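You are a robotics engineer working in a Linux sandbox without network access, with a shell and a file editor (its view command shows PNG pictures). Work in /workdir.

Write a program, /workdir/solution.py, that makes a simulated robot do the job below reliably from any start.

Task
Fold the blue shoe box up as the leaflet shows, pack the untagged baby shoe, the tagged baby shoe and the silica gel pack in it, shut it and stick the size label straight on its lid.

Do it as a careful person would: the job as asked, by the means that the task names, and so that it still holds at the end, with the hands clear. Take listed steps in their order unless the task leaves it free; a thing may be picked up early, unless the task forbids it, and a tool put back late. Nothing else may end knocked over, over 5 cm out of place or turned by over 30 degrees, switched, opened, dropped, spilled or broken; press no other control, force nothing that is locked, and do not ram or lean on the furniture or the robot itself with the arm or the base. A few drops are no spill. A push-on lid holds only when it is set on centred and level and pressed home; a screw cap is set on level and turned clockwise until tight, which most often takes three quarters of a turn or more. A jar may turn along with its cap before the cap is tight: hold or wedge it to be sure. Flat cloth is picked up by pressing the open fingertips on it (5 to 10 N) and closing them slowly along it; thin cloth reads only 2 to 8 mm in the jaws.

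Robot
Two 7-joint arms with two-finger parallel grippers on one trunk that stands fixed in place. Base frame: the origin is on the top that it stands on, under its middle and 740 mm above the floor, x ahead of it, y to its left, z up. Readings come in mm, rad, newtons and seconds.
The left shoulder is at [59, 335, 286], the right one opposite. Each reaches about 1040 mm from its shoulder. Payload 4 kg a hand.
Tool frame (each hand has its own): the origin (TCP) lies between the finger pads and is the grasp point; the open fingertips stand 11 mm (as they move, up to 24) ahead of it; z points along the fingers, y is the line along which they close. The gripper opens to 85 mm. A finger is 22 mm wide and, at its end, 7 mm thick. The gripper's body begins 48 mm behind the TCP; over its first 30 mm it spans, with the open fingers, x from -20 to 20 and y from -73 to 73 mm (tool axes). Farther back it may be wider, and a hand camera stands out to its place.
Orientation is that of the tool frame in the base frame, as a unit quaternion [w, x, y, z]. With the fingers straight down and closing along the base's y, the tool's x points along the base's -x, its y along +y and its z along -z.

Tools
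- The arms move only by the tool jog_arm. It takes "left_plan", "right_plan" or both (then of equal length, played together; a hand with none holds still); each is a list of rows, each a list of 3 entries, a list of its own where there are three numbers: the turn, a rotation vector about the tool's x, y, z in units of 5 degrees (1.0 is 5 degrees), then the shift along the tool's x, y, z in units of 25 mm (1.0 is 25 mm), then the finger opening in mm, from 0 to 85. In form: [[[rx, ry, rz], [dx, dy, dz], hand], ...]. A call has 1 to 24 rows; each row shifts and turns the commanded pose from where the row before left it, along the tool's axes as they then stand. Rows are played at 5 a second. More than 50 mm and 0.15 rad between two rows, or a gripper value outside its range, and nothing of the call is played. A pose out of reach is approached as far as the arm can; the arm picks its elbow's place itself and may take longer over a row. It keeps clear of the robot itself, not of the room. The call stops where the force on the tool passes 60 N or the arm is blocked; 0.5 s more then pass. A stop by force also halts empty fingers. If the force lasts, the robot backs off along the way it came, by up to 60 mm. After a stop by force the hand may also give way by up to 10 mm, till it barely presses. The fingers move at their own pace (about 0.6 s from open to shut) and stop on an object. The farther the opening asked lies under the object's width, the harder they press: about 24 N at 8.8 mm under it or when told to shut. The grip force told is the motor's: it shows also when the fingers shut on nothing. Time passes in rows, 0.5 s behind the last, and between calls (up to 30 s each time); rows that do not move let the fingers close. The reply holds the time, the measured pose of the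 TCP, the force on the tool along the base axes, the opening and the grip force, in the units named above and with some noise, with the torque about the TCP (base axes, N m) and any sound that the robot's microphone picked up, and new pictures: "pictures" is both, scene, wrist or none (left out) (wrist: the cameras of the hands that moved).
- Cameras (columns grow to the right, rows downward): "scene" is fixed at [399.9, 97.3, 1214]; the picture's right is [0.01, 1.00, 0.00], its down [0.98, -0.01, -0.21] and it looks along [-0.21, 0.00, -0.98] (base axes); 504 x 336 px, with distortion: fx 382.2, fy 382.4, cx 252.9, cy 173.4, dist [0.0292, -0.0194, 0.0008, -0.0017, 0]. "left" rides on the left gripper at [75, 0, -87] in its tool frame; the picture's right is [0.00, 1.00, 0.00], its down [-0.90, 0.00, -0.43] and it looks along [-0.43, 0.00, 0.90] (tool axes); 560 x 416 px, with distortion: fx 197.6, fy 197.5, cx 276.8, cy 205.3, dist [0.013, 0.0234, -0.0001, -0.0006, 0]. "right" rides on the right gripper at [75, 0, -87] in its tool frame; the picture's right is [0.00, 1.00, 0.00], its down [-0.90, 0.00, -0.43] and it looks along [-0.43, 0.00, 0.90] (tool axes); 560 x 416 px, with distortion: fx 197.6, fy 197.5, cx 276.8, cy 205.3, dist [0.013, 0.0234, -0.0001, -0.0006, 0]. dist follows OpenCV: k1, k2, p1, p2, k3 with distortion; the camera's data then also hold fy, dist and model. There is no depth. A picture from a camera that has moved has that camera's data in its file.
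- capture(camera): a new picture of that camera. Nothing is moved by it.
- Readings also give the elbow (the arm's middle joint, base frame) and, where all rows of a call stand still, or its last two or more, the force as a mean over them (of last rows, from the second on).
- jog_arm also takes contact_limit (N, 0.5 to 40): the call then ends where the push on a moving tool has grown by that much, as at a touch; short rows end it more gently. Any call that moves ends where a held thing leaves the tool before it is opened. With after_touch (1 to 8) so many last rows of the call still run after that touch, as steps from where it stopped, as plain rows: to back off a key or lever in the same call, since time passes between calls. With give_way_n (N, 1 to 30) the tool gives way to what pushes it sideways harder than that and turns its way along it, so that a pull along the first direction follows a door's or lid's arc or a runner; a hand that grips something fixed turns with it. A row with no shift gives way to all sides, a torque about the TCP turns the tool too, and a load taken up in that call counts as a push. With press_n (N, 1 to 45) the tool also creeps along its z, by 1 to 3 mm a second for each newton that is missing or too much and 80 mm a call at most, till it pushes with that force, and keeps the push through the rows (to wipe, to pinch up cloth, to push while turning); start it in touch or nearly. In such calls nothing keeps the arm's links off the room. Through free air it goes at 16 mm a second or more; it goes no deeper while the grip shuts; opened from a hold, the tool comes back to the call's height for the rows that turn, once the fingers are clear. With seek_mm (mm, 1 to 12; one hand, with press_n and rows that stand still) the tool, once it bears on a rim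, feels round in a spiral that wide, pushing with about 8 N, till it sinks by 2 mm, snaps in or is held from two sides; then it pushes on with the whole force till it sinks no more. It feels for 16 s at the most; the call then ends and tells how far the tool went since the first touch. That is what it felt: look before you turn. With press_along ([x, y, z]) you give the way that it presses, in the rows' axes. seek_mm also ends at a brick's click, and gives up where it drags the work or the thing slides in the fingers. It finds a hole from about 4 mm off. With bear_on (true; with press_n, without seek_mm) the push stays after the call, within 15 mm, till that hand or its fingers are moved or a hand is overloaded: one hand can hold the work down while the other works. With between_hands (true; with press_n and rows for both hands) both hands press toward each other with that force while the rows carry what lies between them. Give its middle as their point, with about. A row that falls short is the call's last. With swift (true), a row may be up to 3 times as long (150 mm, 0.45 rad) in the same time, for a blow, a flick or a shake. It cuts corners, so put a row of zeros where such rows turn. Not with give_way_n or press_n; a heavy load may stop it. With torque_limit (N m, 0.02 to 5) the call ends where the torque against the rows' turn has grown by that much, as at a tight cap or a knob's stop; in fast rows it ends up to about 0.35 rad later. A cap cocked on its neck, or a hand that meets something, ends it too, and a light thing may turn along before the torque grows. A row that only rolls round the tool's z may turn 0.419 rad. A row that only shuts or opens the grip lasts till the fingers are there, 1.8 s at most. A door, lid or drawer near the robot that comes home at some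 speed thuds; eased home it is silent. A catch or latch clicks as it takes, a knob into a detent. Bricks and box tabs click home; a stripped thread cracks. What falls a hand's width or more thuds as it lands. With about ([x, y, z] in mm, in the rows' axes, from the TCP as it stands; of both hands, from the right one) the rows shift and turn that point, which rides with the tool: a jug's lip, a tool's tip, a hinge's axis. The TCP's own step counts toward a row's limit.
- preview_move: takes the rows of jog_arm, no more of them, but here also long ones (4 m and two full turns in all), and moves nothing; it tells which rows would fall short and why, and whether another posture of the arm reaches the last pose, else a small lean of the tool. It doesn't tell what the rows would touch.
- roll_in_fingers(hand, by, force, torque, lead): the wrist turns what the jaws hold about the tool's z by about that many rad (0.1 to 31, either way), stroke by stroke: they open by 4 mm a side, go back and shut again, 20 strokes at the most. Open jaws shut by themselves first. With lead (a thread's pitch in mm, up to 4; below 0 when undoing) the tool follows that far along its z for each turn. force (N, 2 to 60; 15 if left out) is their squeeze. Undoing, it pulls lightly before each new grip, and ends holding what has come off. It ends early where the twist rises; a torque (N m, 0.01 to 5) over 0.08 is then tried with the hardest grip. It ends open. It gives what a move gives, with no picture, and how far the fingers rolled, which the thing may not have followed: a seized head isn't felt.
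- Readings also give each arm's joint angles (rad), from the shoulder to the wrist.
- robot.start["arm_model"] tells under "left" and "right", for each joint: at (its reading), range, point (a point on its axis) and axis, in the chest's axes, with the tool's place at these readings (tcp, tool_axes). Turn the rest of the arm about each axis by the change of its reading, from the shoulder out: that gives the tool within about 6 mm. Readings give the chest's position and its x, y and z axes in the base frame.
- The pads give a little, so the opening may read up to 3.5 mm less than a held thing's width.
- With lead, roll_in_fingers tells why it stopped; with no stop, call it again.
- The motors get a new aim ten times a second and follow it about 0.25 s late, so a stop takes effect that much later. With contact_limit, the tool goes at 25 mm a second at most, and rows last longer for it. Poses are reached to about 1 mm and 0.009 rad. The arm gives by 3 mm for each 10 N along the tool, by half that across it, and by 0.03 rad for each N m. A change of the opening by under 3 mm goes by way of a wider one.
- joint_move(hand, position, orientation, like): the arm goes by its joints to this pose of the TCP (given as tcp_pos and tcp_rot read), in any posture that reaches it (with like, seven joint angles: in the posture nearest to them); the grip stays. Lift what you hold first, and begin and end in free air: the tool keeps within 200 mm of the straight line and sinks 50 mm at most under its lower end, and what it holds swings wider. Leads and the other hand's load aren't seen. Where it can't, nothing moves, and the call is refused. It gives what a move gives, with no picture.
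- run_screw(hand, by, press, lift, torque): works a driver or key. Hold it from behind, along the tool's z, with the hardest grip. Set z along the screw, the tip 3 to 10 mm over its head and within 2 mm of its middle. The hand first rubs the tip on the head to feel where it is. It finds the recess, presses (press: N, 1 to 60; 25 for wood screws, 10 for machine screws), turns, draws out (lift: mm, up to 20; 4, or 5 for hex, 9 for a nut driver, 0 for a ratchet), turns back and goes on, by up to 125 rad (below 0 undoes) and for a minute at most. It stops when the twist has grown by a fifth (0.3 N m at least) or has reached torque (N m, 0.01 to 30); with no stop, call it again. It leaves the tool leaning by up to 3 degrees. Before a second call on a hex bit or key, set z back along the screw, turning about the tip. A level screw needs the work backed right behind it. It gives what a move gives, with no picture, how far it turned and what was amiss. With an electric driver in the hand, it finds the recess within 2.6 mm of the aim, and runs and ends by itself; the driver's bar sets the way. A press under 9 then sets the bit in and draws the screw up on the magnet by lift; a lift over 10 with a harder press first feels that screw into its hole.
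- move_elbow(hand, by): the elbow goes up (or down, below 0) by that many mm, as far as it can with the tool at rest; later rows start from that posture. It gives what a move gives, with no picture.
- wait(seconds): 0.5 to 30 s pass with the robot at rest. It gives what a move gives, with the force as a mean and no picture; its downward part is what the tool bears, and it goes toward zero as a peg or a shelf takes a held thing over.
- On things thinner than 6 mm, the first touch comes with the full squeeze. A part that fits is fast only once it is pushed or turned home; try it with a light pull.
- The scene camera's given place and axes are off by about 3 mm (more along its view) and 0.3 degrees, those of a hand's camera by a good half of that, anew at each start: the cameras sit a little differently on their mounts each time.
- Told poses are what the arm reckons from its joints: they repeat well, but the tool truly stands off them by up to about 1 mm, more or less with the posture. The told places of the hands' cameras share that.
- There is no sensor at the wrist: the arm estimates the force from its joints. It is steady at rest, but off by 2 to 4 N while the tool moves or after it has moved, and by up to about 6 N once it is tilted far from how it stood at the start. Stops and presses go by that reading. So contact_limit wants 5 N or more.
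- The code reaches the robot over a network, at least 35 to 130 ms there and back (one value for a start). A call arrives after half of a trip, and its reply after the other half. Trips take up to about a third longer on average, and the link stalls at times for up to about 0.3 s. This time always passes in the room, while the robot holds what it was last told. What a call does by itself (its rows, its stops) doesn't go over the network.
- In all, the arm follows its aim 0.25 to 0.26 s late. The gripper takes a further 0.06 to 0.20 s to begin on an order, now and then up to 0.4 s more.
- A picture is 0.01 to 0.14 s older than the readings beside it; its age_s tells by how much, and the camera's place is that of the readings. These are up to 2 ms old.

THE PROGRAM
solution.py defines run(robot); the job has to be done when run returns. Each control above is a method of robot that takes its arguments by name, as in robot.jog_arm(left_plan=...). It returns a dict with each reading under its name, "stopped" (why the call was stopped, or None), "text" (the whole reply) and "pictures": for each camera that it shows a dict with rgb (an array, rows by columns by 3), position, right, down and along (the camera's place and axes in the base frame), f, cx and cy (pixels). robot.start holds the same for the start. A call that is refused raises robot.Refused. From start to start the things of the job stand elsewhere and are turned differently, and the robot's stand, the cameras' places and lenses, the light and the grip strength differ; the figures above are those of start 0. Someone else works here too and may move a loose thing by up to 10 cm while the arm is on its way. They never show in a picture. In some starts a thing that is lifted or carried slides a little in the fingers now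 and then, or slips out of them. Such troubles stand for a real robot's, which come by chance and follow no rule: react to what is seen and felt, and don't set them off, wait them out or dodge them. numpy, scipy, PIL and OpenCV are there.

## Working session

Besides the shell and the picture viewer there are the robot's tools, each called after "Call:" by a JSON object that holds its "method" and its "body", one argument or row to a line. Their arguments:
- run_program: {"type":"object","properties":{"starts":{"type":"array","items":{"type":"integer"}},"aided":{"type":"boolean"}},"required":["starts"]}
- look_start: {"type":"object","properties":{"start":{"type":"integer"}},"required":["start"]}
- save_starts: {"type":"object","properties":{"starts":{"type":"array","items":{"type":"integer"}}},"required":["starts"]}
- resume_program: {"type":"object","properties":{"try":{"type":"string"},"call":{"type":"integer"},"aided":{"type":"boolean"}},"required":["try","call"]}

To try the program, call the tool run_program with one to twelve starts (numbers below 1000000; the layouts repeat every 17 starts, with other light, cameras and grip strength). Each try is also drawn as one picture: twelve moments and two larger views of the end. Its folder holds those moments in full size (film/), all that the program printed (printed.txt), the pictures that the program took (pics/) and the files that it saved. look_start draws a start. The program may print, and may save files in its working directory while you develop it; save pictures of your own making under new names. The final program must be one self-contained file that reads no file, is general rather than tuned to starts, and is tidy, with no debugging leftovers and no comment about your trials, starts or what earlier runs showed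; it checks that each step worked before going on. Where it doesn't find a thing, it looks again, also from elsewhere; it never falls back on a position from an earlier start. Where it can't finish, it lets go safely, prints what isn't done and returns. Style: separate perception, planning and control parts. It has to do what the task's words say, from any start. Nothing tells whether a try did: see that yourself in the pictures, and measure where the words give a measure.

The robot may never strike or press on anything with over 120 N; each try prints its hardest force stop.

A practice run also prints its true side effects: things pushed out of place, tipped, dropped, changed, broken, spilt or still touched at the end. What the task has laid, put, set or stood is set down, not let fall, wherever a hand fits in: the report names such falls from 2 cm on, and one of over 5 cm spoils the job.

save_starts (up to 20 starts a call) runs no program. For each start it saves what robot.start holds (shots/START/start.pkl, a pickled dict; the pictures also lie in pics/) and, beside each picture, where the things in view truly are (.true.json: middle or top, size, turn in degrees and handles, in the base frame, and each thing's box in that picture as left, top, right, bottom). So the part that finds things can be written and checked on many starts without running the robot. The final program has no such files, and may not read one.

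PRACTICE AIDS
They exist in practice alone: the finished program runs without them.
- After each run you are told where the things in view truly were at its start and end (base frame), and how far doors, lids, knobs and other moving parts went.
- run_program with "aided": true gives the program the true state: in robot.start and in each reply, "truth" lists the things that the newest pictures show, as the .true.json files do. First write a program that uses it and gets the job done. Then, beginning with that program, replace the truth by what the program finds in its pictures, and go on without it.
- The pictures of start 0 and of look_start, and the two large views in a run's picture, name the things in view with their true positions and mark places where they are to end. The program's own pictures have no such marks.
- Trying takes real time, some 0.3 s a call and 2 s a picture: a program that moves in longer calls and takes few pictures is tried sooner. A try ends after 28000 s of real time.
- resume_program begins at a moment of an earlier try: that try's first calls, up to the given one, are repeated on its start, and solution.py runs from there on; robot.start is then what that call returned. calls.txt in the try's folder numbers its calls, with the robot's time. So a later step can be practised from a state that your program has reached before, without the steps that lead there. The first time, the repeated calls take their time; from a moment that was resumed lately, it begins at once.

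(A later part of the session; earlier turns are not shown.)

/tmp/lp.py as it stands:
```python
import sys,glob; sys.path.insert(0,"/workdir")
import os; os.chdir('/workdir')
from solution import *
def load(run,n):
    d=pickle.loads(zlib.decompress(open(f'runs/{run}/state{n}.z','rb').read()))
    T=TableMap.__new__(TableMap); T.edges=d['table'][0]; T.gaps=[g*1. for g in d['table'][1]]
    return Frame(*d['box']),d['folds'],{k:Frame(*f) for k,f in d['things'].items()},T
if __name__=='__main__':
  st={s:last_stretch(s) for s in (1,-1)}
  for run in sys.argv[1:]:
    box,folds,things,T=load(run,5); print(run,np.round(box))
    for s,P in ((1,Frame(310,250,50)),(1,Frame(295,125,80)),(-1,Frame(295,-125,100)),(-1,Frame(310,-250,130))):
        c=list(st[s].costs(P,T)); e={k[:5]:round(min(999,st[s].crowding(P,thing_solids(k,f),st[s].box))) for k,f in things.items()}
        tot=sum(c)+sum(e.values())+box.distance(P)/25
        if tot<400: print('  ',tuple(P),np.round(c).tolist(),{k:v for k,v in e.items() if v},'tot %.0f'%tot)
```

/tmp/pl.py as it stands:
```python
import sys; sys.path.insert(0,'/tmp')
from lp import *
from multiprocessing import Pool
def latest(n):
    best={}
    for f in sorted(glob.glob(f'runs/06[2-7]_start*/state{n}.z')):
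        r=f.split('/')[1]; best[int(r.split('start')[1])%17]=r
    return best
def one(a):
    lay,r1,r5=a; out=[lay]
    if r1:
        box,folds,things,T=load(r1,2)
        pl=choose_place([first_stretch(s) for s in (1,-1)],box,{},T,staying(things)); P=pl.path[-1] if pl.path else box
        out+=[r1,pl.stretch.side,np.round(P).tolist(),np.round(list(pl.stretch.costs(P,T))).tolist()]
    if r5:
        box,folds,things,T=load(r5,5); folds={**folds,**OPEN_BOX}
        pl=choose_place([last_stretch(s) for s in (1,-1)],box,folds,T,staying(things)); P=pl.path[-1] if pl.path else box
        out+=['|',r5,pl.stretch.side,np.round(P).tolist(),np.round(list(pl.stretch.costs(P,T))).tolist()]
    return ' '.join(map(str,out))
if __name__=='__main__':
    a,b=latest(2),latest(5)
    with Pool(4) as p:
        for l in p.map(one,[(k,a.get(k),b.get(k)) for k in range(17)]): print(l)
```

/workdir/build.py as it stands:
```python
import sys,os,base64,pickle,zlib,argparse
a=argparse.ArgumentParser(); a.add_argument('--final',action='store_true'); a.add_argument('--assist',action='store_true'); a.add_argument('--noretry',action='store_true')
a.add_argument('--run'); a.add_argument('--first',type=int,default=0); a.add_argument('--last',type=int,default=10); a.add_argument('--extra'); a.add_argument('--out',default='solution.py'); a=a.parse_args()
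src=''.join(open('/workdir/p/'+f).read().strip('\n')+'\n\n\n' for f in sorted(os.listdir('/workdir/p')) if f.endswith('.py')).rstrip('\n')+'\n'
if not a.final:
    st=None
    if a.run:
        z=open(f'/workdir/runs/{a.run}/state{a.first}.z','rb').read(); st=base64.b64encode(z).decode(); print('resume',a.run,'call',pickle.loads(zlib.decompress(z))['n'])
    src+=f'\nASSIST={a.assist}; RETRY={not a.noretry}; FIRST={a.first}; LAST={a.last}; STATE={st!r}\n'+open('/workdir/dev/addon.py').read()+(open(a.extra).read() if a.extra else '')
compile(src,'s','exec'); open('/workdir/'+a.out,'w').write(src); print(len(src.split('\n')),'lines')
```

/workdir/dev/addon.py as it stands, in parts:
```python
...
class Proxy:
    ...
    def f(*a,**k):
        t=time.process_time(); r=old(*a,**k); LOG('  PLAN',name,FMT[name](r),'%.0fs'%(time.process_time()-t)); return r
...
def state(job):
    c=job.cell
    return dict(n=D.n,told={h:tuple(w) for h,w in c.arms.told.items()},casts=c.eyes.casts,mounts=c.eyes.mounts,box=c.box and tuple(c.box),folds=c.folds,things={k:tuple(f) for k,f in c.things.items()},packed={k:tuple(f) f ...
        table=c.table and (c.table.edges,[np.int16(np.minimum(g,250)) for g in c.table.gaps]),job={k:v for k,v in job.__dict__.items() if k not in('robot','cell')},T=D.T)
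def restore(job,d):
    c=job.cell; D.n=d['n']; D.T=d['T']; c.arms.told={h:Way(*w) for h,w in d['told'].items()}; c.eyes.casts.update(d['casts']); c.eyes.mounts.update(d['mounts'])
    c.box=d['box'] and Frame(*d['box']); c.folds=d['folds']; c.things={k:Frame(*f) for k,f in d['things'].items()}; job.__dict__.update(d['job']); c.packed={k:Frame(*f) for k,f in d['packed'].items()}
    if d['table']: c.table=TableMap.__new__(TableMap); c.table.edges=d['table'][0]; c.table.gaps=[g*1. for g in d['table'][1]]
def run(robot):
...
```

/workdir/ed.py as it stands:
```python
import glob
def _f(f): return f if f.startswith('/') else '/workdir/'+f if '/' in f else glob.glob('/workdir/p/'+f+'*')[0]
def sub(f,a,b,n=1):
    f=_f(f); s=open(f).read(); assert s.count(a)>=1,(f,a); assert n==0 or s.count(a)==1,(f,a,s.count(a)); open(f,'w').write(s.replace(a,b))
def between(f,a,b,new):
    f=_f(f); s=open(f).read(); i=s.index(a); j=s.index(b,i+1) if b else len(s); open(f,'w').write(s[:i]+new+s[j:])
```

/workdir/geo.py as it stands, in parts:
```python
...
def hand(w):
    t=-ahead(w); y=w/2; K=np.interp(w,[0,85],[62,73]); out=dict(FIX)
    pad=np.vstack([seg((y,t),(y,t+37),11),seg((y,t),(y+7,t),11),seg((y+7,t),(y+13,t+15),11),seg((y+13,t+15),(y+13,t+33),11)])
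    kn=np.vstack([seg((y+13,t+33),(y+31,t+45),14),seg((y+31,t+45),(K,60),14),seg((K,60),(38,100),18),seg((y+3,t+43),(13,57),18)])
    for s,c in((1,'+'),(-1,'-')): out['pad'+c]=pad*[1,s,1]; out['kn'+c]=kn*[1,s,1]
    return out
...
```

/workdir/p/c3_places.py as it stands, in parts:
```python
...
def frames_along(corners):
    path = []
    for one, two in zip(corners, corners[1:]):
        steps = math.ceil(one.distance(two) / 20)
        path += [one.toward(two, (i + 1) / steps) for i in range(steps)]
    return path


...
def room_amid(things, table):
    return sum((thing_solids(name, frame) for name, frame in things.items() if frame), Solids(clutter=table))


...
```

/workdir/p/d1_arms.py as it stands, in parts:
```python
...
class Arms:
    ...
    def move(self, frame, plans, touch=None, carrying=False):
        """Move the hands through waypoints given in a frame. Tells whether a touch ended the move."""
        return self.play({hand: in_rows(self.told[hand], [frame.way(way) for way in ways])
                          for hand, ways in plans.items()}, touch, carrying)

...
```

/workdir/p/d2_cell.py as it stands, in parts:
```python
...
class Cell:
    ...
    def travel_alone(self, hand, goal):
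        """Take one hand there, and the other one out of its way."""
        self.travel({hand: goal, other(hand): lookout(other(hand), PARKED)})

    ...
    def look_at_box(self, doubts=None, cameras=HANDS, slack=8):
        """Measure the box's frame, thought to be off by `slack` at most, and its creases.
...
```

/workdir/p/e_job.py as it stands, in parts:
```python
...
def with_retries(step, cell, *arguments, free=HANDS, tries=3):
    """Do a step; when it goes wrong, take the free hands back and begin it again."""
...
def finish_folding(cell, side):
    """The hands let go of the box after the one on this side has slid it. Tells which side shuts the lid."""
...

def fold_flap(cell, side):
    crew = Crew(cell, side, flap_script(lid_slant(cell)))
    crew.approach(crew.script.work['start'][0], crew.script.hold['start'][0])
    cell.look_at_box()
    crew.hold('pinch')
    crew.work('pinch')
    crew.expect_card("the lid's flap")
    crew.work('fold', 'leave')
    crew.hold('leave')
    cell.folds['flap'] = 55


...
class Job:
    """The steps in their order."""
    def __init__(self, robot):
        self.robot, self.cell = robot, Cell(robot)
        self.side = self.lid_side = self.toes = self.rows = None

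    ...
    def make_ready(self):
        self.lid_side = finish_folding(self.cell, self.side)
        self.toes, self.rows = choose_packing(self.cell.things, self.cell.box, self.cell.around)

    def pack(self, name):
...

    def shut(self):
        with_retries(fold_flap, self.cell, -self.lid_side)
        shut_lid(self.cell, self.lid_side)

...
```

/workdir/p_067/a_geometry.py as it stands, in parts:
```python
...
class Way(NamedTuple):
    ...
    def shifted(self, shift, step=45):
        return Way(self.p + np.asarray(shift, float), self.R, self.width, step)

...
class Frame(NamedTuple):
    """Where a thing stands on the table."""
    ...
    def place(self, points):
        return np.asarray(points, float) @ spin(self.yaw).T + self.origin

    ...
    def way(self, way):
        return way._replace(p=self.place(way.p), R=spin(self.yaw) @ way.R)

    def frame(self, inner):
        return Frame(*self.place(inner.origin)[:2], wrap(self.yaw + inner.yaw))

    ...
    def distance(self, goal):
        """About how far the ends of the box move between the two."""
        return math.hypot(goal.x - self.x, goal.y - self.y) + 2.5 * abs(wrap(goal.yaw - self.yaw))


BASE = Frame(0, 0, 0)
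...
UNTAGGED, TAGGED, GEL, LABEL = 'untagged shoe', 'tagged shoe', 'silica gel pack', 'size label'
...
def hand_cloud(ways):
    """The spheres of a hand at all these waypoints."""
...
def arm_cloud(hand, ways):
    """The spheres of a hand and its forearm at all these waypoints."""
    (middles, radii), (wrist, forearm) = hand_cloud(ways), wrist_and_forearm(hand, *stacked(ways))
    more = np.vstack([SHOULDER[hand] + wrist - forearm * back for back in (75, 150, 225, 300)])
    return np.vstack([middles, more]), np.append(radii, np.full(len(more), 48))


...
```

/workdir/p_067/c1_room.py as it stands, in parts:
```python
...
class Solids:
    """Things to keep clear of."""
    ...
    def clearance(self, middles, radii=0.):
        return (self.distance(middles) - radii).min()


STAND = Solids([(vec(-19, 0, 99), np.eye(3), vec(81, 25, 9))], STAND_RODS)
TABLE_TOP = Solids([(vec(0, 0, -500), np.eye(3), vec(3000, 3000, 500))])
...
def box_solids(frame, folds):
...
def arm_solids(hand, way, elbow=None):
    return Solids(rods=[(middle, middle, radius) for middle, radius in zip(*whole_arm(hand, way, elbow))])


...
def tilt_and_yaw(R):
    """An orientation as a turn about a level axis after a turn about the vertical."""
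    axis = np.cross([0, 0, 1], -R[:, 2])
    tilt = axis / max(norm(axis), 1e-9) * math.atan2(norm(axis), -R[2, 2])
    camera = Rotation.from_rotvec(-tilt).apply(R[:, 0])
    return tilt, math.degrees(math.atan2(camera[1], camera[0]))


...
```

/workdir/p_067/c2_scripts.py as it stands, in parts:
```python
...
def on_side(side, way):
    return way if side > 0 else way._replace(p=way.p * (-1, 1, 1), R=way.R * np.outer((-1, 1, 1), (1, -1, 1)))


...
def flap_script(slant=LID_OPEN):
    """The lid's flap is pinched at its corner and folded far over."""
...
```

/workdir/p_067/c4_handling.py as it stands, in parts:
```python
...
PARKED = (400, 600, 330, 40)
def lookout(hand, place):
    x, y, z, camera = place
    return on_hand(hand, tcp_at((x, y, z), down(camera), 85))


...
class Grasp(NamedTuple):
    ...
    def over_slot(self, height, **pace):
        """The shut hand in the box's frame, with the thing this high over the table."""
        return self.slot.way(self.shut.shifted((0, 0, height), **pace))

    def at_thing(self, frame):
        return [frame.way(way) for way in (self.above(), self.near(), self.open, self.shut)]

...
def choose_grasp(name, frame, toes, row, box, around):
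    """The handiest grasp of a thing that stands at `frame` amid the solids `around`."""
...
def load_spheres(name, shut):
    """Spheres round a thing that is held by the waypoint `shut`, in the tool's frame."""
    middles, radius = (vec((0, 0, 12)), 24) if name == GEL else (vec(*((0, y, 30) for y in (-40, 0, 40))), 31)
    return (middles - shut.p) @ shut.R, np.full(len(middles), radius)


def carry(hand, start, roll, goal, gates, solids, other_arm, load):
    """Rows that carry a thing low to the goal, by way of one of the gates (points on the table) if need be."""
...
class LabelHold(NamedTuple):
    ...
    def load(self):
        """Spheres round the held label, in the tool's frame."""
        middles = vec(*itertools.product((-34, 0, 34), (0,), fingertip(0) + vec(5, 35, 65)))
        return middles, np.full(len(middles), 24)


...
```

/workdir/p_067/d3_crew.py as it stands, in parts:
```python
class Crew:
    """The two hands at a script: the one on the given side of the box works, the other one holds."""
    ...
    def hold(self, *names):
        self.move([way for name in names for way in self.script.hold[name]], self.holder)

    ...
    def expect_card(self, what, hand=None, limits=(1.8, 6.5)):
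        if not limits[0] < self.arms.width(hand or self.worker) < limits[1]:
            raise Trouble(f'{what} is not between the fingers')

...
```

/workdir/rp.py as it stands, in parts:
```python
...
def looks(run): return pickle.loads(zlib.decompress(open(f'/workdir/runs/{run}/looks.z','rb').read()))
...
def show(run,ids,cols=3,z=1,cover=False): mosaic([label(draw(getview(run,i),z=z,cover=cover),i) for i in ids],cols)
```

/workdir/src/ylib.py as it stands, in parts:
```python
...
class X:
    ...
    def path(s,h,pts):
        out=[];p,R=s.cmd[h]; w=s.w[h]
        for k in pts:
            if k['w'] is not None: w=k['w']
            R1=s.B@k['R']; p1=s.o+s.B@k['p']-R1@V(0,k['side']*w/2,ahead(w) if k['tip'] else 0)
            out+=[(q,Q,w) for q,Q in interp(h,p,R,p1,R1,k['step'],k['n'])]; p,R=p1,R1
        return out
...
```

```bash
cd /workdir; grep -v "^   ? " runs/067_start56/log.txt | awk '/== 5/{f=1} f' | grep "LOOK\|PLAN\|==\|!\|TIGHT\|UNWIND\|INBOX\|slide" | cut -c1-150; grep -B8 -A3 TROUBLE runs/067_start65/log.txt | cut -c1-200
```

```text
== 5 set the box ready for packing call 162 t354
  LOOK#53 finish_folding moved[-2.2  0.7  0.2] err[-1.3 -0.8  0.5] q0.97 n313 0.6s front=89/- back=85/- rfe=89/90 rbe=90/90 ro=89/90 rt=90/89 ri=90/92
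  PLAN choose_place (1, array([295., 125.,  80.])) 2s
 168 t365 slide_box> 17 r [ 400. -600.  330.] r9 j0.4/0.6 el57
 169 t367 slide_box 8 l e[ 0.1  0.5 -0.6] F[2. 1. 1.] w9.6 r22
  LOOK#55 finish_folding moved[-2.6  0.   0.1] err[-0.3 -1.6  0.1] q0.96 n478 0.6s front=90/- back=84/- lid?=1/- rfe=90/90 rbe=90/- ro=90/90 rt=90/87 
  PLAN choose_packing (1, {'untagged shoe': 1, 'tagged shoe': -1, 'silica gel pack': 0}) 1s
== 6 pack the untagged shoe call 173 t374
  LOOK#59 pack moved[ 0.2  0.5 -0. ] err[-0.  -1.1  0.1] q0.92 n371 0.4s front=91/89 back=85/84 rfe=89/- rbe=89/- ro=93/- rt=90/- ri=90/- lfe=87/90 lb
  INBOX untag [-23.3  28.4 -88. ] z[3.0, 65.0] tilt0
== 7 pack the tagged shoe call 190 t404
  LOOK#64 pack moved[-0.1  0.2 -0.3] err[-0.1 -0.9 -0.3] q0.98 n292 0.3s front=90/- back=85/- rfe=88/- rbe=90/- ro=93/- rt=90/- ri=90/- lfe=90/- lbe=9
  INBOX untag [-24.   32.3 -90. ] z[3.0, 65.0] tilt0 tagge [-23.4 -28.5 -92. ] z[3.0, 65.0] tilt0
== 8 pack the silica gel pack call 204 t431
  LOOK#69 pack moved[ -2.2 -14.8  10.7] err[ 3.9 -0.   0.4] q0.15 n20 1.9s front=90/- back=85/84 rfe=87/90 rbe=89/90 ro=93/90 rt=90/87 ri=90/92 lfe=90
  INBOX untag [-24.  33. -91.] z[3.0, 65.0] tilt0 tagge [-24. -29. -92.] z[3.0, 65.0] tilt0 silic [  74.    0. -180.] z[3.0, 28.0] tilt0
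== 9 shut the box call 219 t456
  LOOK#73 fold_flap moved[-3.8 -0.5 -0.2] err[ 0.1 -0.6  0.2] q0.78 n335 0.5s front=89/89 back=87/- rfe=90/90 rbe=86/90 ro=90/90 rt=90/87 ri=90/92 lfe
  LOOK#75 shut_lid moved[-0.1  0.9  0.2] err[1.  0.3 0.4] q0.85 n318 0.3s front=89/- back=86/- flap?=53/55 rfe=90/- rbe=87/90 ro=91/90 rt=90/86 ri=90/
  TIGHT shut_lid  left reach -27 at 3/8 [225. 274. 171.] [228.  36.  44.] roll 47 at 0
   ! 231 ['left hand out of reach, approached as far as the arm can: row 4 (row 4: joint 4 at its end (1 is at the shoulder); short by 15.0 mm and 0.0
   ! 232 ['left hand out of reach, approached as far as the arm can: row 1 (row 1: joint 4 at its end (1 is at the shoulder); short by 14.0 mm and 0.0
  TIGHT shut_lid  left reach -12 at 0/23 [233. 273. 171.] [243.  38.  42.] roll 42 at 0
  TIGHT shut_lid  right reach -33 at 4/8 [384.  20. 130.] [699. 118. -32.] roll 32 at 4
  LOOK#77 shut_lid moved[ 3.4 -3.5  0.5] err[-0.6 -1.2 -0.1] q0.97 n765 0.4s front=90/89 back=86/85 lid?=72/73 flap?=96/98 rfe=90/90 rbe=89/- rw=89/89
  UNWIND left begin_afresh [-3.1 -0.6 -1.6  1.4 -0.7  1.7  0.6] [-0.6  0.3  0.1  1.4 -0.   1.4  0. ]
  UNWIND right begin_afresh [-3.1 -0.7 -1.6  1.4 -0.7  1.7  0.6] [-0.6  0.3  0.1  1.4 -0.   1.4  0. ]
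  LOOK#79 shut_lid moved[  3.6 -10.2  -0.3] err[-0.8 -0.3 -0.4] q0.94 n612 0.4s front=90/- back=86/- lid=92/79 flap=87/96 rfe=90/- rbe=90/90 rw=89/89 
  LOOK#81 shut_lid moved[2.  3.2 0.5] err[ 1.2 -2.1  0.1] q1.00 n542 0.4s front=90/- back=84/- lid?=94/96 flap=87/- rfe=87/- rbe=90/90 rw=89/88 ro=89/
  INBOX untag [-23.4  33.4 -91. ] z[3.0, 65.0] tilt0 tagge [-24.5 -29.6 -92. ] z[3.0, 65.0] tilt0 silic [  76.    -1.3 -179. ] z[3.0, 28.0] tilt0
== 10 stick the label on call 262 t557
  PLAN choose_label_hold (('left', 0, 45), ('left', 0, 45), np.float64(0.0)) 0s
  PLAN choose_label_hold (('left', 0, 45), ('left', 0, 45), np.float64(0.0)) 0s
  LOOK#85 hold_label_over_lid moved[-2.3  0.5 -0.1] err[-1.1 -1.6 -0. ] q0.98 n369 0.4s front=90/89 back=86/85 lid=94/96 flap=87/83 rfe=90/- rbe=90/90
  LOOK#89 stick_label moved[ 2.9 -1.   0.2] err[ 0.7 -1.5  0.2] q0.99 n532 0.5s front=90/89 back=84/85 lid=93/97 flap=87/82 rfe=90/- rbe=86/90 rw=89/8
  INBOX untag [-24.4  34.4 -91. ] z[3.0, 65.0] tilt0 tagge [-25.5 -28.6 -92. ] z[3.0, 65.0] tilt0 silic [  75.    -0.3 -179. ] z[3.0, 28.0] tilt0 size
== END call 364 t752
== 6 pack the untagged shoe call 224 t498
 225 t503 come_to> 15 l [117. 663. 166.] r-118 j0.6/0.8 el73 r [ 400. -600.  330.] r9 j0.4/0.6 el50
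  SEE#75 untagged shoe True (array([ 83.6, 657.7,  72.3]), array([0.9, 2.8, 0.3])) ([86.0, 656.0, 31.0], 72.0, 0)
 227 t506 come_to> 1 l [117. 664. 166.] r-117 j0.6/0.8 el74 r [ 400. -600.  330.] r9 j0.4/0.6 el49
 228 t507 pick_up 2 l e[-0.1  0.3  2.8] F[-2.  0.  1.] w22.4 r-127
  NEAR#76 untagged shoe q0.90 n100 [0.9 2.1 0.3] [23.5 22.8  0.7]
   ! 230 ["stopped in row 4 (left hand): the force on the tool changed by as much as was asked; the commanded pose now lies on the row's line, as far along as the tool got"]
 230 t509 pick_up 5 l e[0. 0. 0.] F[-1.  0.  2.] w22.4 r-131
  TROUBLE Trouble('the fingers met something on their way to the untagged shoe') ['pack', 'pick_up']
  state#77 {}
 234 t516 let_go 13 l e[0.  0.8 0.1] F[-0.  0.  0.] w75.6 r-113
 235 t517 come_to> 1 l [117. 664. 166.] r-118 j0.6/0.8 el78 r [ 400. -600.  330.] r8 j0.4/0.6 el50
```

```bash
cd /workdir; grep -v "^   ? " runs/067_start56/log.txt | awk '/== 7/{f=1} /== 9/{f=0} f' | cut -c1-190; python - <<'E'
import sys; sys.path.insert(0,'/workdir')
from rp import *
L=looks('067_start56')
for i in range(62,73):
    l=L[i]; t=l['truth'].get('blue shoe box'); f=l['truth'].get('label feeder'); print(i,l['camera'],l['call'],t and (t['centre'],t['yaw']),f and (f['centre'],f['yaw']))
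show('067_start56',[65,66,67,68,69,70],3)
E
```

```text
== 7 pack the tagged shoe call 190 t404
 191 t409 come_to> 21 l [231. 772. 166.] r-20 j-0.0/0.0 el3 r [ 400. -600.  330.] r9 j0.4/0.6 el55
  SEE#62 tagged shoe True (array([201. , 760.4, 139.7]), array([ 0.4,  1.1, -2.3])) ([202.0, 761.0, 31.0], 142.0, 0)
 193 t411 come_to> 1 l [232. 773. 166.] r-20 j0.0/0.0 el3 r [ 400. -600.  330.] r9 j0.4/0.6 el55
 194 t412 pick_up 2 l e[ 0.1 -0.9  1.4] F[1. 1. 0.] w22.3 r-20
  NEAR#63 tagged shoe q0.83 n90 [-1.3  0.1  1.4] [-0.3 -1.1  2.3]
 196 t415 pick_up 5 l e[-0.1 -0.8  0.6] F[2. 0. 2.] w22.3 r-20
 197 t417 pick_up 6 l e[ 0.7 -0.7  1.2] F[ 1.  1. -1.] w7.2 r-20
 198 t423 carry_over_slot> 23 l [296.  71. 161.] r-28 j-0.6/-0.8 el105
  LOOK#64 pack moved[-0.1  0.2 -0.3] err[-0.1 -0.9 -0.3] q0.98 n292 0.3s front=90/- back=85/- rfe=88/- rbe=90/- ro=93/- rt=90/- ri=90/- lfe=90/- lbe=90/90 lo=91/90 lt=90/86 li=90/94 
 201 t424 set_down 3 l e[0.2 0.6 0.5] F[2. 1. 1.] w7.2 r-26
 202 t428 set_down 7 l e[-0.1  0.7  0.7] F[ 3. -0.  1.] w7.2 r-16
 203 t431 set_down 9 l e[0.1 1.1 0.7] F[ 2. -1. -1.] w18.0 r-30
  PACKED#66 tagged shoe True [ 0.5 -2.2 -1.7]
  INBOX untag [-24.   32.3 -90. ] z[3.0, 65.0] tilt0 tagge [-23.4 -28.5 -92. ] z[3.0, 65.0] tilt0
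== 8 pack the silica gel pack call 204 t431
 205 t435 come_to> 15 l [134. -45. 137.] r60 j-0.4/-0.6 el95 r [ 400. -600.  330.] r9 j0.4/0.6 el55
  SEE#67 silica gel pack True (array([102.1, -32.4, 159.3]), array([0.8, 0.9, 0.3])) ([101.0, -33.0, 13.0], -21.0, 0)
 207 t436 come_to> 1 l [134. -44. 137.] r60 j-0.4/-0.6 el95 r [ 400. -600.  330.] r9 j0.4/0.6 el55
 208 t437 pick_up 2 l e[0.5 0.9 0.5] F[2. 0. 0.] w52.1 r62
  NEAR#68 silica gel pack q1.00 n40 [0.5 0.1 0.3] [ 0.8  0.9 -0.3]
 210 t440 pick_up 5 l e[0.8 0.8 0.1] F[2. 0. 2.] w52.1 r64
 211 t442 pick_up 6 l e[0.3 1.  0.2] F[ 3.  1. -1.] w30.0 r63
 212 t446 carry_over_slot> 15 l [308. 187. 139.] r-23 j-0.6/-0.8 el107
  LOOK#69 pack moved[ -2.2 -14.8  10.7] err[ 3.9 -0.   0.4] q0.15 n20 1.9s front=90/- back=85/84 rfe=87/90 rbe=89/90 ro=93/90 rt=90/87 ri=90/92 lfe=90/- lbe=90/- lo=90/- lt=90/- li=90/- 
 216 t450 set_down 4 l e[0.2 0.9 0. ] F[3. 2. 0.] w30.0 r-14
 217 t453 set_down 7 l e[-0.1  1.2  0.1] F[3. 2. 1.] w30.0 r-0
 218 t456 set_down 8 l e[-0.4  1.2  0.3] F[3. 1. 0.] w37.9 r-18
  PACKED#72 silica gel pack True [-1.9  1.5 -0.4]
  INBOX untag [-24.  33. -91.] z[3.0, 65.0] tilt0 tagge [-24. -29. -92.] z[3.0, 65.0] tilt0 silic [  74.    0. -180.] z[3.0, 28.0] tilt0
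62 left 192 ([293.0, 123.0, 2.0], 80.0) ([72.0, 536.0, 38.0], 83.0)
63 left 195 ([293.0, 123.0, 2.0], 80.0) ([72.0, 536.0, 38.0], 83.0)
64 left 199 ([293.0, 123.0, 2.0], 80.0) ([72.0, 536.0, 38.0], 83.0)
65 scene 200 ([293.0, 123.0, 2.0], 80.0) ([72.0, 536.0, 38.0], 83.0)
66 left 204 ([293.0, 123.0, 2.0], 80.0) ([72.0, 536.0, 38.0], 83.0)
67 left 206 ([293.0, 123.0, 2.0], 80.0) ([72.0, 536.0, 38.0], 83.0)
68 left 209 ([293.0, 123.0, 2.0], 80.0) ([72.0, 536.0, 38.0], 83.0)
69 left 213 ([308.0, 114.0, 2.0], 90.0) ([72.0, 536.0, 38.0], 83.0)
70 scene 214 ([308.0, 114.0, 2.0], 90.0) ([72.0, 536.0, 38.0], 83.0)
71 right 215 ([308.0, 114.0, 2.0], 90.0) ([72.0, 536.0, 38.0], 83.0)
72 left 219 ([308.0, 114.0, 2.0], 90.0) ([72.0, 536.0, 38.0], 83.0)
```

View /workdir/v/a.png

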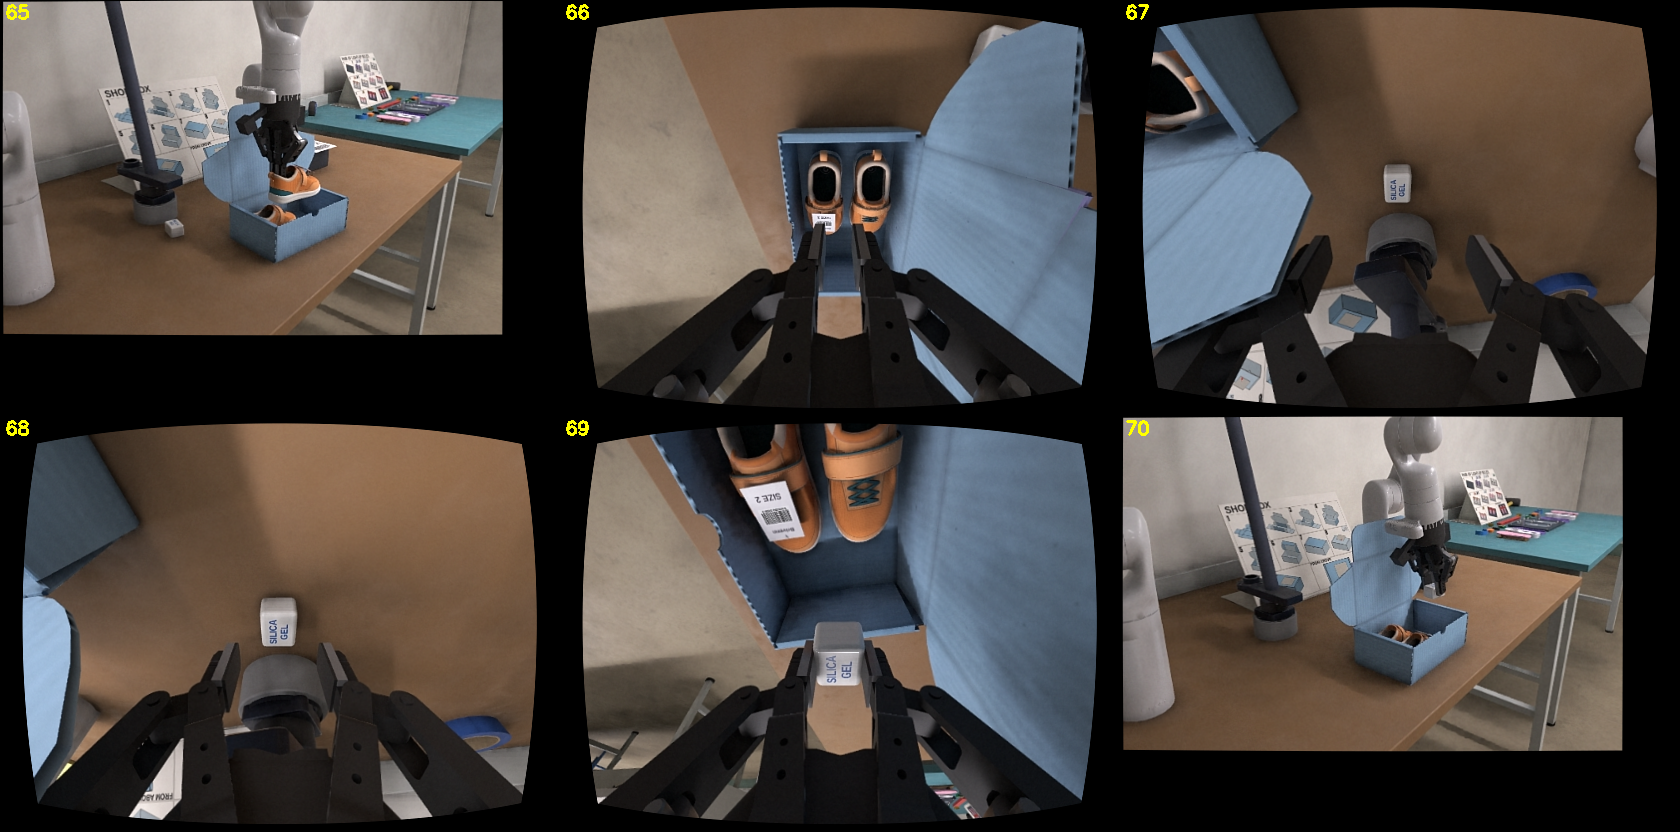

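```bash
cd /workdir; sed -n 180,196p p/c4_handling.py; sed -n 1,60p p/c4_handling.py | grep -n "class Grasp" -A32; grep -n "def hand_cloud" -B22 -A12 p/a_geometry.py; cat > /tmp/w3.py <<'E'
import sys; sys.path.insert(0,'/tmp')
from lp import *
box,folds,things,T=load('067_start56',8); things[GEL]=Frame(102.1,-32.4,159.3)
around=lambda but:room_amid({**things,but:None},T)+STAND+box_solids(box,folds)
g=choose_grasp(GEL,things[GEL],1,0,box,around(GEL)); print(g.hand,g.cost,folds)
start=things[GEL].way(g.shut.shifted((0,0,30))); load_=load_spheres(GEL,g.shut)
path=carry('left',start,63,box.way(g.over_slot(105)),[box.place((250*s,-15,0)) for s in (1,-1)],around(GEL)+TABLE_TOP,arm_solids('right',lookout('right',PARKED)),load_)
B=box_solids(box,folds)
for w in [start]+path:
    m,r=arm_cloud('left',[w]); d=B.distance(m)-r; i=d.argmin()
    print(w.p.round(),np.round(tilt_and_yaw(w.R)[1]),'box %.0f'%d.min(),m[i].round(),r[i],'stand %.0f'%STAND.clearance(m,r),'load %.0f'%B.clearance(load_[0]@w.R.T+w.p,load_[1]), 'clutter %.0f'%Solids(clutter=T).clearance(m,r))
E
python /tmp/w3.py
```

```text
def carry(hand, start, roll, goal, gates, solids, other_arm, load):
    """Rows that carry a thing low to the goal, by way of one of the gates (points on the table) if need be."""
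    choices = [next(routes(hand, start, roll, goal, solids, other_arm, load))]
    for point in gates:
        gate = goal._replace(p=point + (0, 0, goal.p[2]))
        cost, path = next(routes(hand, start, roll, gate, solids, other_arm, load))
        choices.append((cost + 6 + short(10, reach_margin(hand, gate.p, gate.R)), path + straight(gate, goal.paced(35))))
    return min(choices, key=by_cost)[1]


def backstops(box, folds, side, room):
    """Ways to set one hand's shut fingers behind the back wall while the hand on this side has hold of the lid.

    Each is a detour round the box and the last waypoints before the wall. The handiest comes first.
    """
    hand, walls = hand_on(box, -side), box_solids(box, folds)
    closer = arm_solids(other(hand), box.way(on_side(side, lid_script().work['take'][-1])))
32:class Grasp(NamedTuple):
33-    """How a hand takes a thing (its own frame) and where it puts it down (the box's frame)."""
34-    cost: float
35-    hand: str
36-    open: Way
37-    shut: Way
38-    loose: Way
39-    slot: Frame
40-
41-    def above(self):
42-        return self.open.drawn_back(110)
43-
44-    def near(self):
45-        return self.open.drawn_back(50)
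46-
47-    def over_slot(self, height, **pace):
48-        """The shut hand in the box's frame, with the thing this high over the table."""
49-        return self.slot.way(self.shut.shifted((0, 0, height), **pace))
50-
51-    def at_thing(self, frame):
52-        return [frame.way(way) for way in (self.above(), self.near(), self.open, self.shut)]
53-
54-    def at_slot(self, frame):
55-        return [frame.way(way) for way in (self.over_slot(105), *self.leave(4))]
56-
57-    def leave(self, level):
58-        loose = self.slot.way(self.loose.shifted((0, 0, level)))
59-        return [loose._replace(rows=3), loose.drawn_back(45, step=15), loose.drawn_back(45).shifted((0, 0, 80))]
60-
244-
245-
246-def thing_blocks(name):
247-    """Middle and size of the blocks that a thing fills, in its own frame."""
248-    if name == LABEL:
249-        return [((0, FEEDER_BEHIND, FEEDER_SIZE[2] / 2), FEEDER_SIZE), ((0, 0, LABEL_HEIGHT), (*LABEL_SIZE, 4))]
250-    size = GEL_SIZE if name == GEL else SHOE_SIZE
251-    return [((0, 0, size[2] / 2), size)]
252-
253-
254-def hand_spheres(width):
255-    """Middles (tool frame) and radii of spheres that cover a hand and its wrist."""
256-    half, tip = width / 2, fingertip(width)
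257-    spheres = [(0, 0, -72, 28), (0, 0, -112, 42), (0, 0, -155, 47), (0, 0, -205, 47), (0, 0, -255, 47),
258-               (0, 0, -WRIST_TO_TCP, 55), (82, 0, -97, 27), (-40, 0, -102, 24)]
259-    for s in (1, -1):
260-        spheres += [(0, s * (half + 3), tip - 10, 11), (0, s * (half + 5), tip - 28, 12),
261-                    (0, s * (half + 16), tip - 48, 17), (0, s * (44 + half / 4), -62, 20), (58, s * 22, -155, 29)]
262-    spheres = np.array(spheres, float)
263-    return spheres[:, :3], spheres[:, 3]
264-
265-
266:def hand_cloud(ways):
267-    """The spheres of a hand at all these waypoints."""
268-    middles, radii = [], []
269-    for way in ways:
270-        middle, radius = hand_spheres(way.width)
271-        middles.append(middle @ way.R.T + way.p)
272-        radii.append(radius)
273-    return np.vstack(middles), np.concatenate(radii)
274-
275-
276-def wrist_and_forearm(hand, p, R):
277-    """The wrist as seen from the shoulder, and the way the forearm points with the elbow up. Works on stacks of poses."""
278-    wrist = p - WRIST_TO_TCP * R[..., 2] - SHOULDER[hand]
left 63.55059369999651 {'front': 88, ('back ear', -1): 90, 'back': 85, ('back ear', 1): 90, ('front ear', 1): 90, ('outer', 1): 90, ('top', 1): 90, ('inner', 1): 90, ('front ear', -1): 90, ('outer', -1): 90, ('top', -1): 90, ('inner', -1): 90, 'lid': np.float64(0.8252834419879224)}
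[108. -35.  64.] -21.0 box -0 [145. -49. 213.] 47.0 stand 40 load 72 clutter 203
[137. -61.  68.] -25.0 box -3 [171. -25. 128.] 20.0 stand 74 load 52 clutter 203
[167. -86.  73.] -30.0 box 10 [204. -52. 133.] 20.0 stand 106 load 46 clutter 203
[ 200. -108.   78.] -35.0 box 49 [188. -98. 186.] 24.0 stand 141 load 58 clutter 203
[ 235. -125.   83.] -41.0 box 72 [ 223. -113.  191.] 24.0 stand 156 load 80 clutter 203
[ 274. -134.   89.] -47.0 box 99 [ 262. -121.  197.] 24.0 stand 176 load 106 clutter 203
[ 312. -131.   95.] -54.0 box 112 [ 337. -119.  119.] 17.0 stand 206 load 110 clutter 203
[ 342. -111.  102.] -61.0 box 95 [ 354. -102.   88.] 11.0 stand 241 load 86 clutter 203
[361. -78. 109.] -68.0 box 71 [374. -70.  95.] 11.0 stand 259 load 55 clutter 203
[368. -39. 114.] -74.0 box 40 [353. -40. 100.] 11.0 stand 255 load 24 clutter 203
[368.   0. 119.] -79.0 box 20 [352.   0. 105.] 11.0 stand 251 load 6 clutter 203
[362.  39. 123.] -84.0 box 22 [347.  41. 110.] 11.0 stand 245 load 3 clutter 203
[352.  77. 127.] -88.0 box 28 [367.  81. 114.] 11.0 stand 238 load 5 clutter 203
[340. 115. 131.] -92.0 box 31 [355. 118. 118.] 11.0 stand 236 load 16 clutter 203
[325. 151. 135.] -96.0 box 39 [276. 141. 195.] 20.0 stand 219 load 32 clutter 203
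[308. 187. 139.] -100.0 box 15 [258. 180. 199.] 20.0 stand 181 load 25 clutter 203
```

```bash
cd /workdir; sed -n 1,31p p/c4_handling.py; sed -n 61,104p p/c4_handling.py; cat > /tmp/w4.py <<'E'
import sys; sys.path.insert(0,'/tmp')
from lp import *
from pl import latest
for lay,run in sorted(latest(6).items()):
    d=pickle.loads(zlib.decompress(open(f'runs/{run}/state6.z','rb').read())); box,folds,things,T=load(run,6); out=[]
    for name in (UNTAGGED,TAGGED,GEL):
        ar=room_amid({**things,name:None},T)+STAND+box_solids(box,folds)
        g=choose_grasp(name,things[name],d['job']['toes'],d['job']['rows'][name],box,ar); c=hand_cloud(g.at_thing(things[name]))
        out.append('%s %s c%.0f box%.0f stand%.0f room%.0f'%(name[:5],g.hand[0],g.cost,box_solids(box,folds).clearance(*c),STAND.clearance(*c),room_amid({**things,name:None},T).clearance(*c))); del things[name]
    print(lay,run,' | '.join(out))
E
python /tmp/w4.py
```

```text
# ======================================================================================
# Planning: looking, packing and labelling
# ======================================================================================

# x, y, z and camera azimuth of the left hand; the right hand's places are their mirror images
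LOOKOUTS = ((300, 330, 420, 0), (330, 560, 330, 40), (520, 330, 350, 130), (120, 650, 330, -60), (420, 170, 330, 100))
PARKED = (400, 600, 330, 40)


def lookout(hand, place):
    x, y, z, camera = place
    return on_hand(hand, tcp_at((x, y, z), down(camera), 85))


def on_hand(hand, way):
    """The left hand's waypoint, mirrored for the right hand."""
    return way if hand == 'left' else way._replace(p=way.p * (1, -1, 1), R=way.R * np.outer((1, -1, 1), (1, -1, 1)))


def viewpoint(point, distance, solids, now, rolls):
    """One of the hands in `now`, and a waypoint from which its camera sees the point at this distance."""
    choices = []
    for hand, camera, (azimuth, tilt) in itertools.product(
            now, range(0, 360, 45), [(0, 0), *itertools.product(range(0, 360, 45), (15, 30))]):
        way = tips_at(point, lean(azimuth, tilt) @ down(camera), 85).drawn_back(distance)
        effort = norm(way.p - now[hand].p) / 42 + abs(arm_posture(hand, way.p, way.R)[2] - rolls[hand]) / 8
        choices.append((tilt + effort + awkwardness(hand, [way], solids, 30), hand, way))
    return min(choices, key=by_cost)[1:]



def grasp_choices(name, toes, row):
    """Effort, waypoints (open, shut, loose) and slot of each grasp, for shoes whose toes point to side `toes`.

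    A shoe is pinched by that side of its collar which will face the middle of the box, and lies in
    the front or the back row (-1, +1). The gel pack lies ahead of the toes.
    """
    for tilt in (0, 15, -15, 30, -30):
        if name == GEL:
            for camera, turn in itertools.product(range(0, 360, 90), (0, 180)):
                R, width = lean(camera, tilt) @ down(camera), 40 if camera % 180 else 30
                slot = Frame(toes * (69 if width == 40 else 72), -2, turn - camera)
                if tilt * cos(turn) * toes <= 0:
                    yield (abs(tilt) + 8 * (width == 30),
                           [tips_at((0, 0, 9 + 6 * sin(abs(tilt))), R, width + play) for play in (22, -6, 8)], slot)
        else:
            for camera in (FRONT, BACK):
                z = 36 if tilt else 32
                point, R = (16 * toes * row, -29.5 - (52 - z) * sin(tilt) / cos(tilt), z), lean(BACK, tilt) @ down(camera)
                yield abs(tilt), [tips_at(point, R, width) for width in (22, 0, 18)], Frame(-21 * toes, 27.2 * row, -90 * toes)


def choose_grasp(name, frame, toes, row, box, around):
    """The handiest grasp of a thing that stands at `frame` amid the solids `around`."""
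    walls, choices = box_solids(box, OPEN_BOX) + STAND, []
    for hand, (effort, ways, slot) in itertools.product(HANDS, grasp_choices(name, toes, row)):
        grasp = Grasp(effort, hand, *ways, slot)
        choices.append(grasp._replace(cost=effort + awkwardness(hand, grasp.at_thing(frame), around)
                                      + awkwardness(hand, grasp.at_slot(box), walls, 0)))
    return min(choices, key=by_cost)


def choose_packing(things, box, around):
    """The side that the toes point to, and each thing's row."""
    def cost(choice):
        return sum(choose_grasp(name, things[name], choice[0], row, box, around(name)).cost for name, row in choice[1].items())

    return min(((toes, {UNTAGGED: row, TAGGED: -row, GEL: 0}) for toes in (1, -1) for row in (1, -1)), key=cost)


def choose_spot(name, frame, busy, around):
    """The handiest grasp that sets a thing down on a free spot of the table, far from the busy points."""
    def cost(spot):
        return (norm(spot - frame.origin) / 30 + 2 * short(110, around.clutter.inside(spot))
0 063_start51 untag l c0 box212 stand19 room113 | tagge l c6 box55 stand160 room134 | silic l c23 box37 stand37 room199
1 067_start69 untag r c43 box311 stand588 room76 | tagge r c6 box260 stand512 room109 | silic r c19 box60 stand321 room93
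2 063_start36 untag r c6 box299 stand247 room33 | tagge r c0 box181 stand197 room203 | silic r c31 box287 stand108 room47
3 067_start54 untag r c6 box280 stand250 room125 | tagge r c42 box302 stand72 room37 | silic r c15 box302 stand183 room199
4 067_start55 untag l c30 box265 stand50 room55 | tagge l c6 box189 stand95 room144 | silic l c15 box78 stand28 room112
5 067_start56 untag l c6 box120 stand33 room122 | tagge l c0 box421 stand365 room164 | silic l c61 box-1 stand10 room178
6 067_start57 untag l c6 box87 stand64 room101 | tagge l c0 box118 stand110 room203 | silic l c28 box16 stand5 room146
7 067_start75 untag l c15 box155 stand36 room58 | tagge l c0 box177 stand94 room82 | silic l c0 box106 stand45 room184
8 064_start42 untag l c6 box153 stand165 room136 | tagge l c0 box85 stand70 room84 | silic l c23 box218 stand22 room199
9 063_start60 untag r c0 box278 stand282 room88 | tagge r c21 box218 stand147 room94 | silic r c31 box249 stand98 room135
10 064_start44 untag r c51 box252 stand96 room16 | tagge r c0 box322 stand290 room185 | silic r c0 box163 stand252 room200
11 064_start45 untag r c0 box281 stand236 room83 | tagge r c31 box276 stand116 room155 | silic r c15 box201 stand176 room199
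12 064_start46 untag l c15 box206 stand20 room152 | tagge l c6 box289 stand191 room124 | silic l c0 box47 stand36 room169
13 064_start47 untag r c0 box389 stand303 room131 | tagge r c6 box295 stand329 room201 | silic r c20 box159 stand124 room198
14 067_start65 untag l c6 box325 stand223 room78 | tagge l c0 box466 stand444 room154 | silic l c15 box327 stand161 room199
15 067_start83 untag r c6 box263 stand276 room129 | tagge r c0 box297 stand190 room122 | silic r c15 box162 stand141 room199
16 063_start84 untag r c0 box206 stand144 room127 | tagge l c6 box98 stand57 room102 | silic l c4 box112 stand30 room200
```

```bash
cd /workdir; python - <<'E'
import sys; sys.path.insert(0,'/workdir')
from ed import *
sub('e_','''def fold_flap(cell, side):''','''def put_back(cell, side, place):
    """Slide the box back to its place if it has been moved while it was packed."""
    if cell.box.distance(place) < 15:
        return
    crew = Crew(cell, side, flap_script())
    start, held = (on_side(side, crew.script.hold[name][-1]) for name in ('start', 'pinch'))
    cell.travel_alone(crew.holder, cell.box.way(start))
    cell.look_at_box()
    crew.hold('pinch')
    crew.expect_card('the side wall', crew.holder, (7.5, 12))
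    cell.arms.move(BASE, {crew.holder: [frame.way(held)._replace(rows=1) for frame in frames_along((cell.box, place))]})
    cell.box = place
    crew.hold('leave')


def fold_flap(cell, side):''')
sub('e_','''self.side = self.lid_side = self.toes = self.rows = None''','''self.side = self.lid_side = self.packing_place = self.toes = self.rows = None''')
sub('e_','''        self.lid_side = finish_folding(self.cell, self.side)
''','''        self.lid_side = finish_folding(self.cell, self.side)
        self.packing_place = self.cell.box
''')
sub('e_','''    def shut(self):
''','''    def shut(self):
        with_retries(put_back, self.cell, -self.lid_side, self.packing_place)
''')
s=open('dev/addon.py').read()
s=s.replace("job={k:v for k,v in job.__dict__.items() if k not in('robot','cell')}","job={k:tuple(v) if isinstance(v,Frame) else v for k,v in job.__dict__.items() if k not in('robot','cell')}")
s=s.replace("    if d['table']: c.table","    job.packing_place=Frame(*(job.packing_place or d['box'] or (0,0,0)))\n    if d['table']: c.table")
open('dev/addon.py','w').write(s)
E
cat > /tmp/x_pb.py <<'E'
_shut=Job.shut
def _s(s):
    s.packing_place=s.cell.box.frame(Frame(20,10,8)); _shut(s)
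Job.shut=_s
E
sed -n 1,30p mtest.py | cut -c1-200; python build.py --extra /tmp/x_pb.py; python mtest.py 5 | grep -v click | tail -8; python build.py
```

```text
# offline crash test of the whole job with a kinematic mock and stubbed perception
import sys,os,time,pickle,numpy as np; sys.path.insert(0,'/workdir'); os.chdir('/tmp')
import solution as S, ptest, mock
for n in map(int,sys.argv[1:]):
    r=mock.Mock(n); B,th,TM=ptest.layout(n); real=S.Cell.__dict__['survey']
    def survey(c,p):
        c.view_from(S.LOOKOUTS[0]); c.view_from(S.LOOKOUTS[1]); c.box=S.Frame(*B); c.table=TM; c.view_box()
        for k,f in th.items(): c.close_view(f.origin+(0,0,25)); c.things[k]=S.Frame(*f)
    S.Cell.survey=survey
    def look(c,doubts={},cameras=0,**k):
        c.folds.setdefault('lid',0); return {k:(0 if S.who() in('look',) and 0 else 90) if k in doubts and max(doubts[k])>92 or k in doubts and k[0] in('outer',) else 0 for k in S.CREASE_PLAY}
    S.Cell.look_at_box=look; S.Cell.recognise=lambda *a:True; S.Cell.look_at_front_ear=lambda *a:60; S.Cell.expect_unmoved=S.Cell.expect_packed=lambda *a:0; S.expect_fold=S.expect_held=lambda *a:0; S.
    S.Arms.lag=lambda s,h:-3*S.vec(1,1,1); S.Eyes.view=lambda *a:None; S.Cell.look_at_label=lambda *a:S.BASE; S.fit=lambda v,m,f,**k:S.Fit(f,{},1,100); S.Arms.force=lambda s,h:S.vec(0,0,-4.*(S.who()==
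    oj=r.jog_arm
    def jog(**k): x=oj(**k); x['text']='click'; return x
    r.jog_arm=jog; t=time.time(); S.D.n=0
    S.run(r); print(n,'robot %.0fs calls %d cpu %.0fs'%(r.r['time_s'],r.calls,time.time()-t))
    sys.stdout.flush()
    for h in ():
        p=np.array([a for a,b,c in r.trace[h]]); R=np.array([b for a,b,c in r.trace[h]]); print('  ',h,'reach %.0f roll %.0f'%(S.reach_margin(h,p,R).min(),abs(S.arm_posture(h,p,R)[2]).max()))
    os.system('grep -E "PLAN|TROUBLE|Error|==" /tmp/log.txt' if len(sys.argv)==2 else 'grep -E "TIGHT|TROUBLE|Error" /tmp/log.txt')
2898 lines
== 6 pack the untagged shoe call 125 t276
== 7 pack the tagged shoe call 137 t297
== 8 pack the silica gel pack call 146 t313
== 9 shut the box call 155 t331
== 10 stick the label on call 183 t406
  PLAN choose_label_hold (('left', 0, 45), ('left', 0, 45), 0.0) 0s
  PLAN choose_label_hold (('left', 0, 45), ('left', 0, 45), 0.0) 0s
== END call 269 t526
2894 lines
```

```bash
cd /workdir; grep -A14 "== 9" /tmp/log.txt | cut -c1-160; grep -n "held\b" p/e_job.py | head; sed -n '/^def wall_grip/,/^$/p' p/c2_scripts.py; sed -n '/^def on_side/,/^$/p' p/c2_scripts.py
```

```text
== 9 shut the box call 155 t331
   ! 156 ['click']
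 156 t334 put_back> 12 l [356. 220. 142.] r6 j0.0/0.0 el0 r [ 400. -600.  330.] r-2 j-0.0/0.0 el0
   ! 157 ['click']
 157 t335 put_back 7 l e[-3.48  2.43 -3.  ] F[ 0.  0. -4.] w0.0 r5
   ! 158 ['click']
 158 t337 put_back 3 l e[-3.48  2.43 -3.  ] F[ 0.  0. -4.] w0.0 r7
   ! 159 ['click']
 159 t338 put_back 5 l e[-3.1   2.89 -3.  ] F[0. 0. 0.] w23.0 r8
   ! 160 ['click']
 160 t342 fold_flap> 17 r [189.   9. 321.] r-104 j0.0/0.0 el0 l [335. 249. 142.] r8 j0.0/0.0 el0
   ! 161 ['click']
 161 t344 fold_flap 7 l e[-3.1   2.89 -3.  ] F[ 0.  0. -4.] w0.0 r7
   ! 162 ['click']
 162 t346 fold_flap 8 r e[-3.1   2.89 -3.  ] F[ 0.  0. -4.] w0.0 r-66
125:    clicks, ear_held = arms.clicks, cell.folds.get(('outer', -side), 0) < 45
137:    if ear_held and back_angle < 87:
150:        if ear_held and count in (2, 5, 9):
167:        hand, held = hand_on(cell.box, side), on_side(side, wall_grip(58, 0, 0))
169:        cell.arms.move(BASE, {hand: [frame.way(held) for frame in path]})
224:    expect_held(arms, name, grasp)
234:    expect_held(arms, name, grasp)
293:def expect_held(arms, name, grasp):
309:    start, held = (on_side(side, crew.script.hold[name][-1]) for name in ('start', 'pinch'))
314:    cell.arms.move(BASE, {crew.holder: [frame.way(held)._replace(rows=1) for frame in frames_along((cell.box, place))]})
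def wall_grip(z, width, v=-5, **pace):
    return tcp_at((min(WALL_MIDDLE, 109.8 - width / 2), v, z), UPRIGHT, width, **pace)

def on_side(side, way):
    return way if side > 0 else way._replace(p=way.p * (-1, 1, 1), R=way.R * np.outer((-1, 1, 1), (1, -1, 1)))
```

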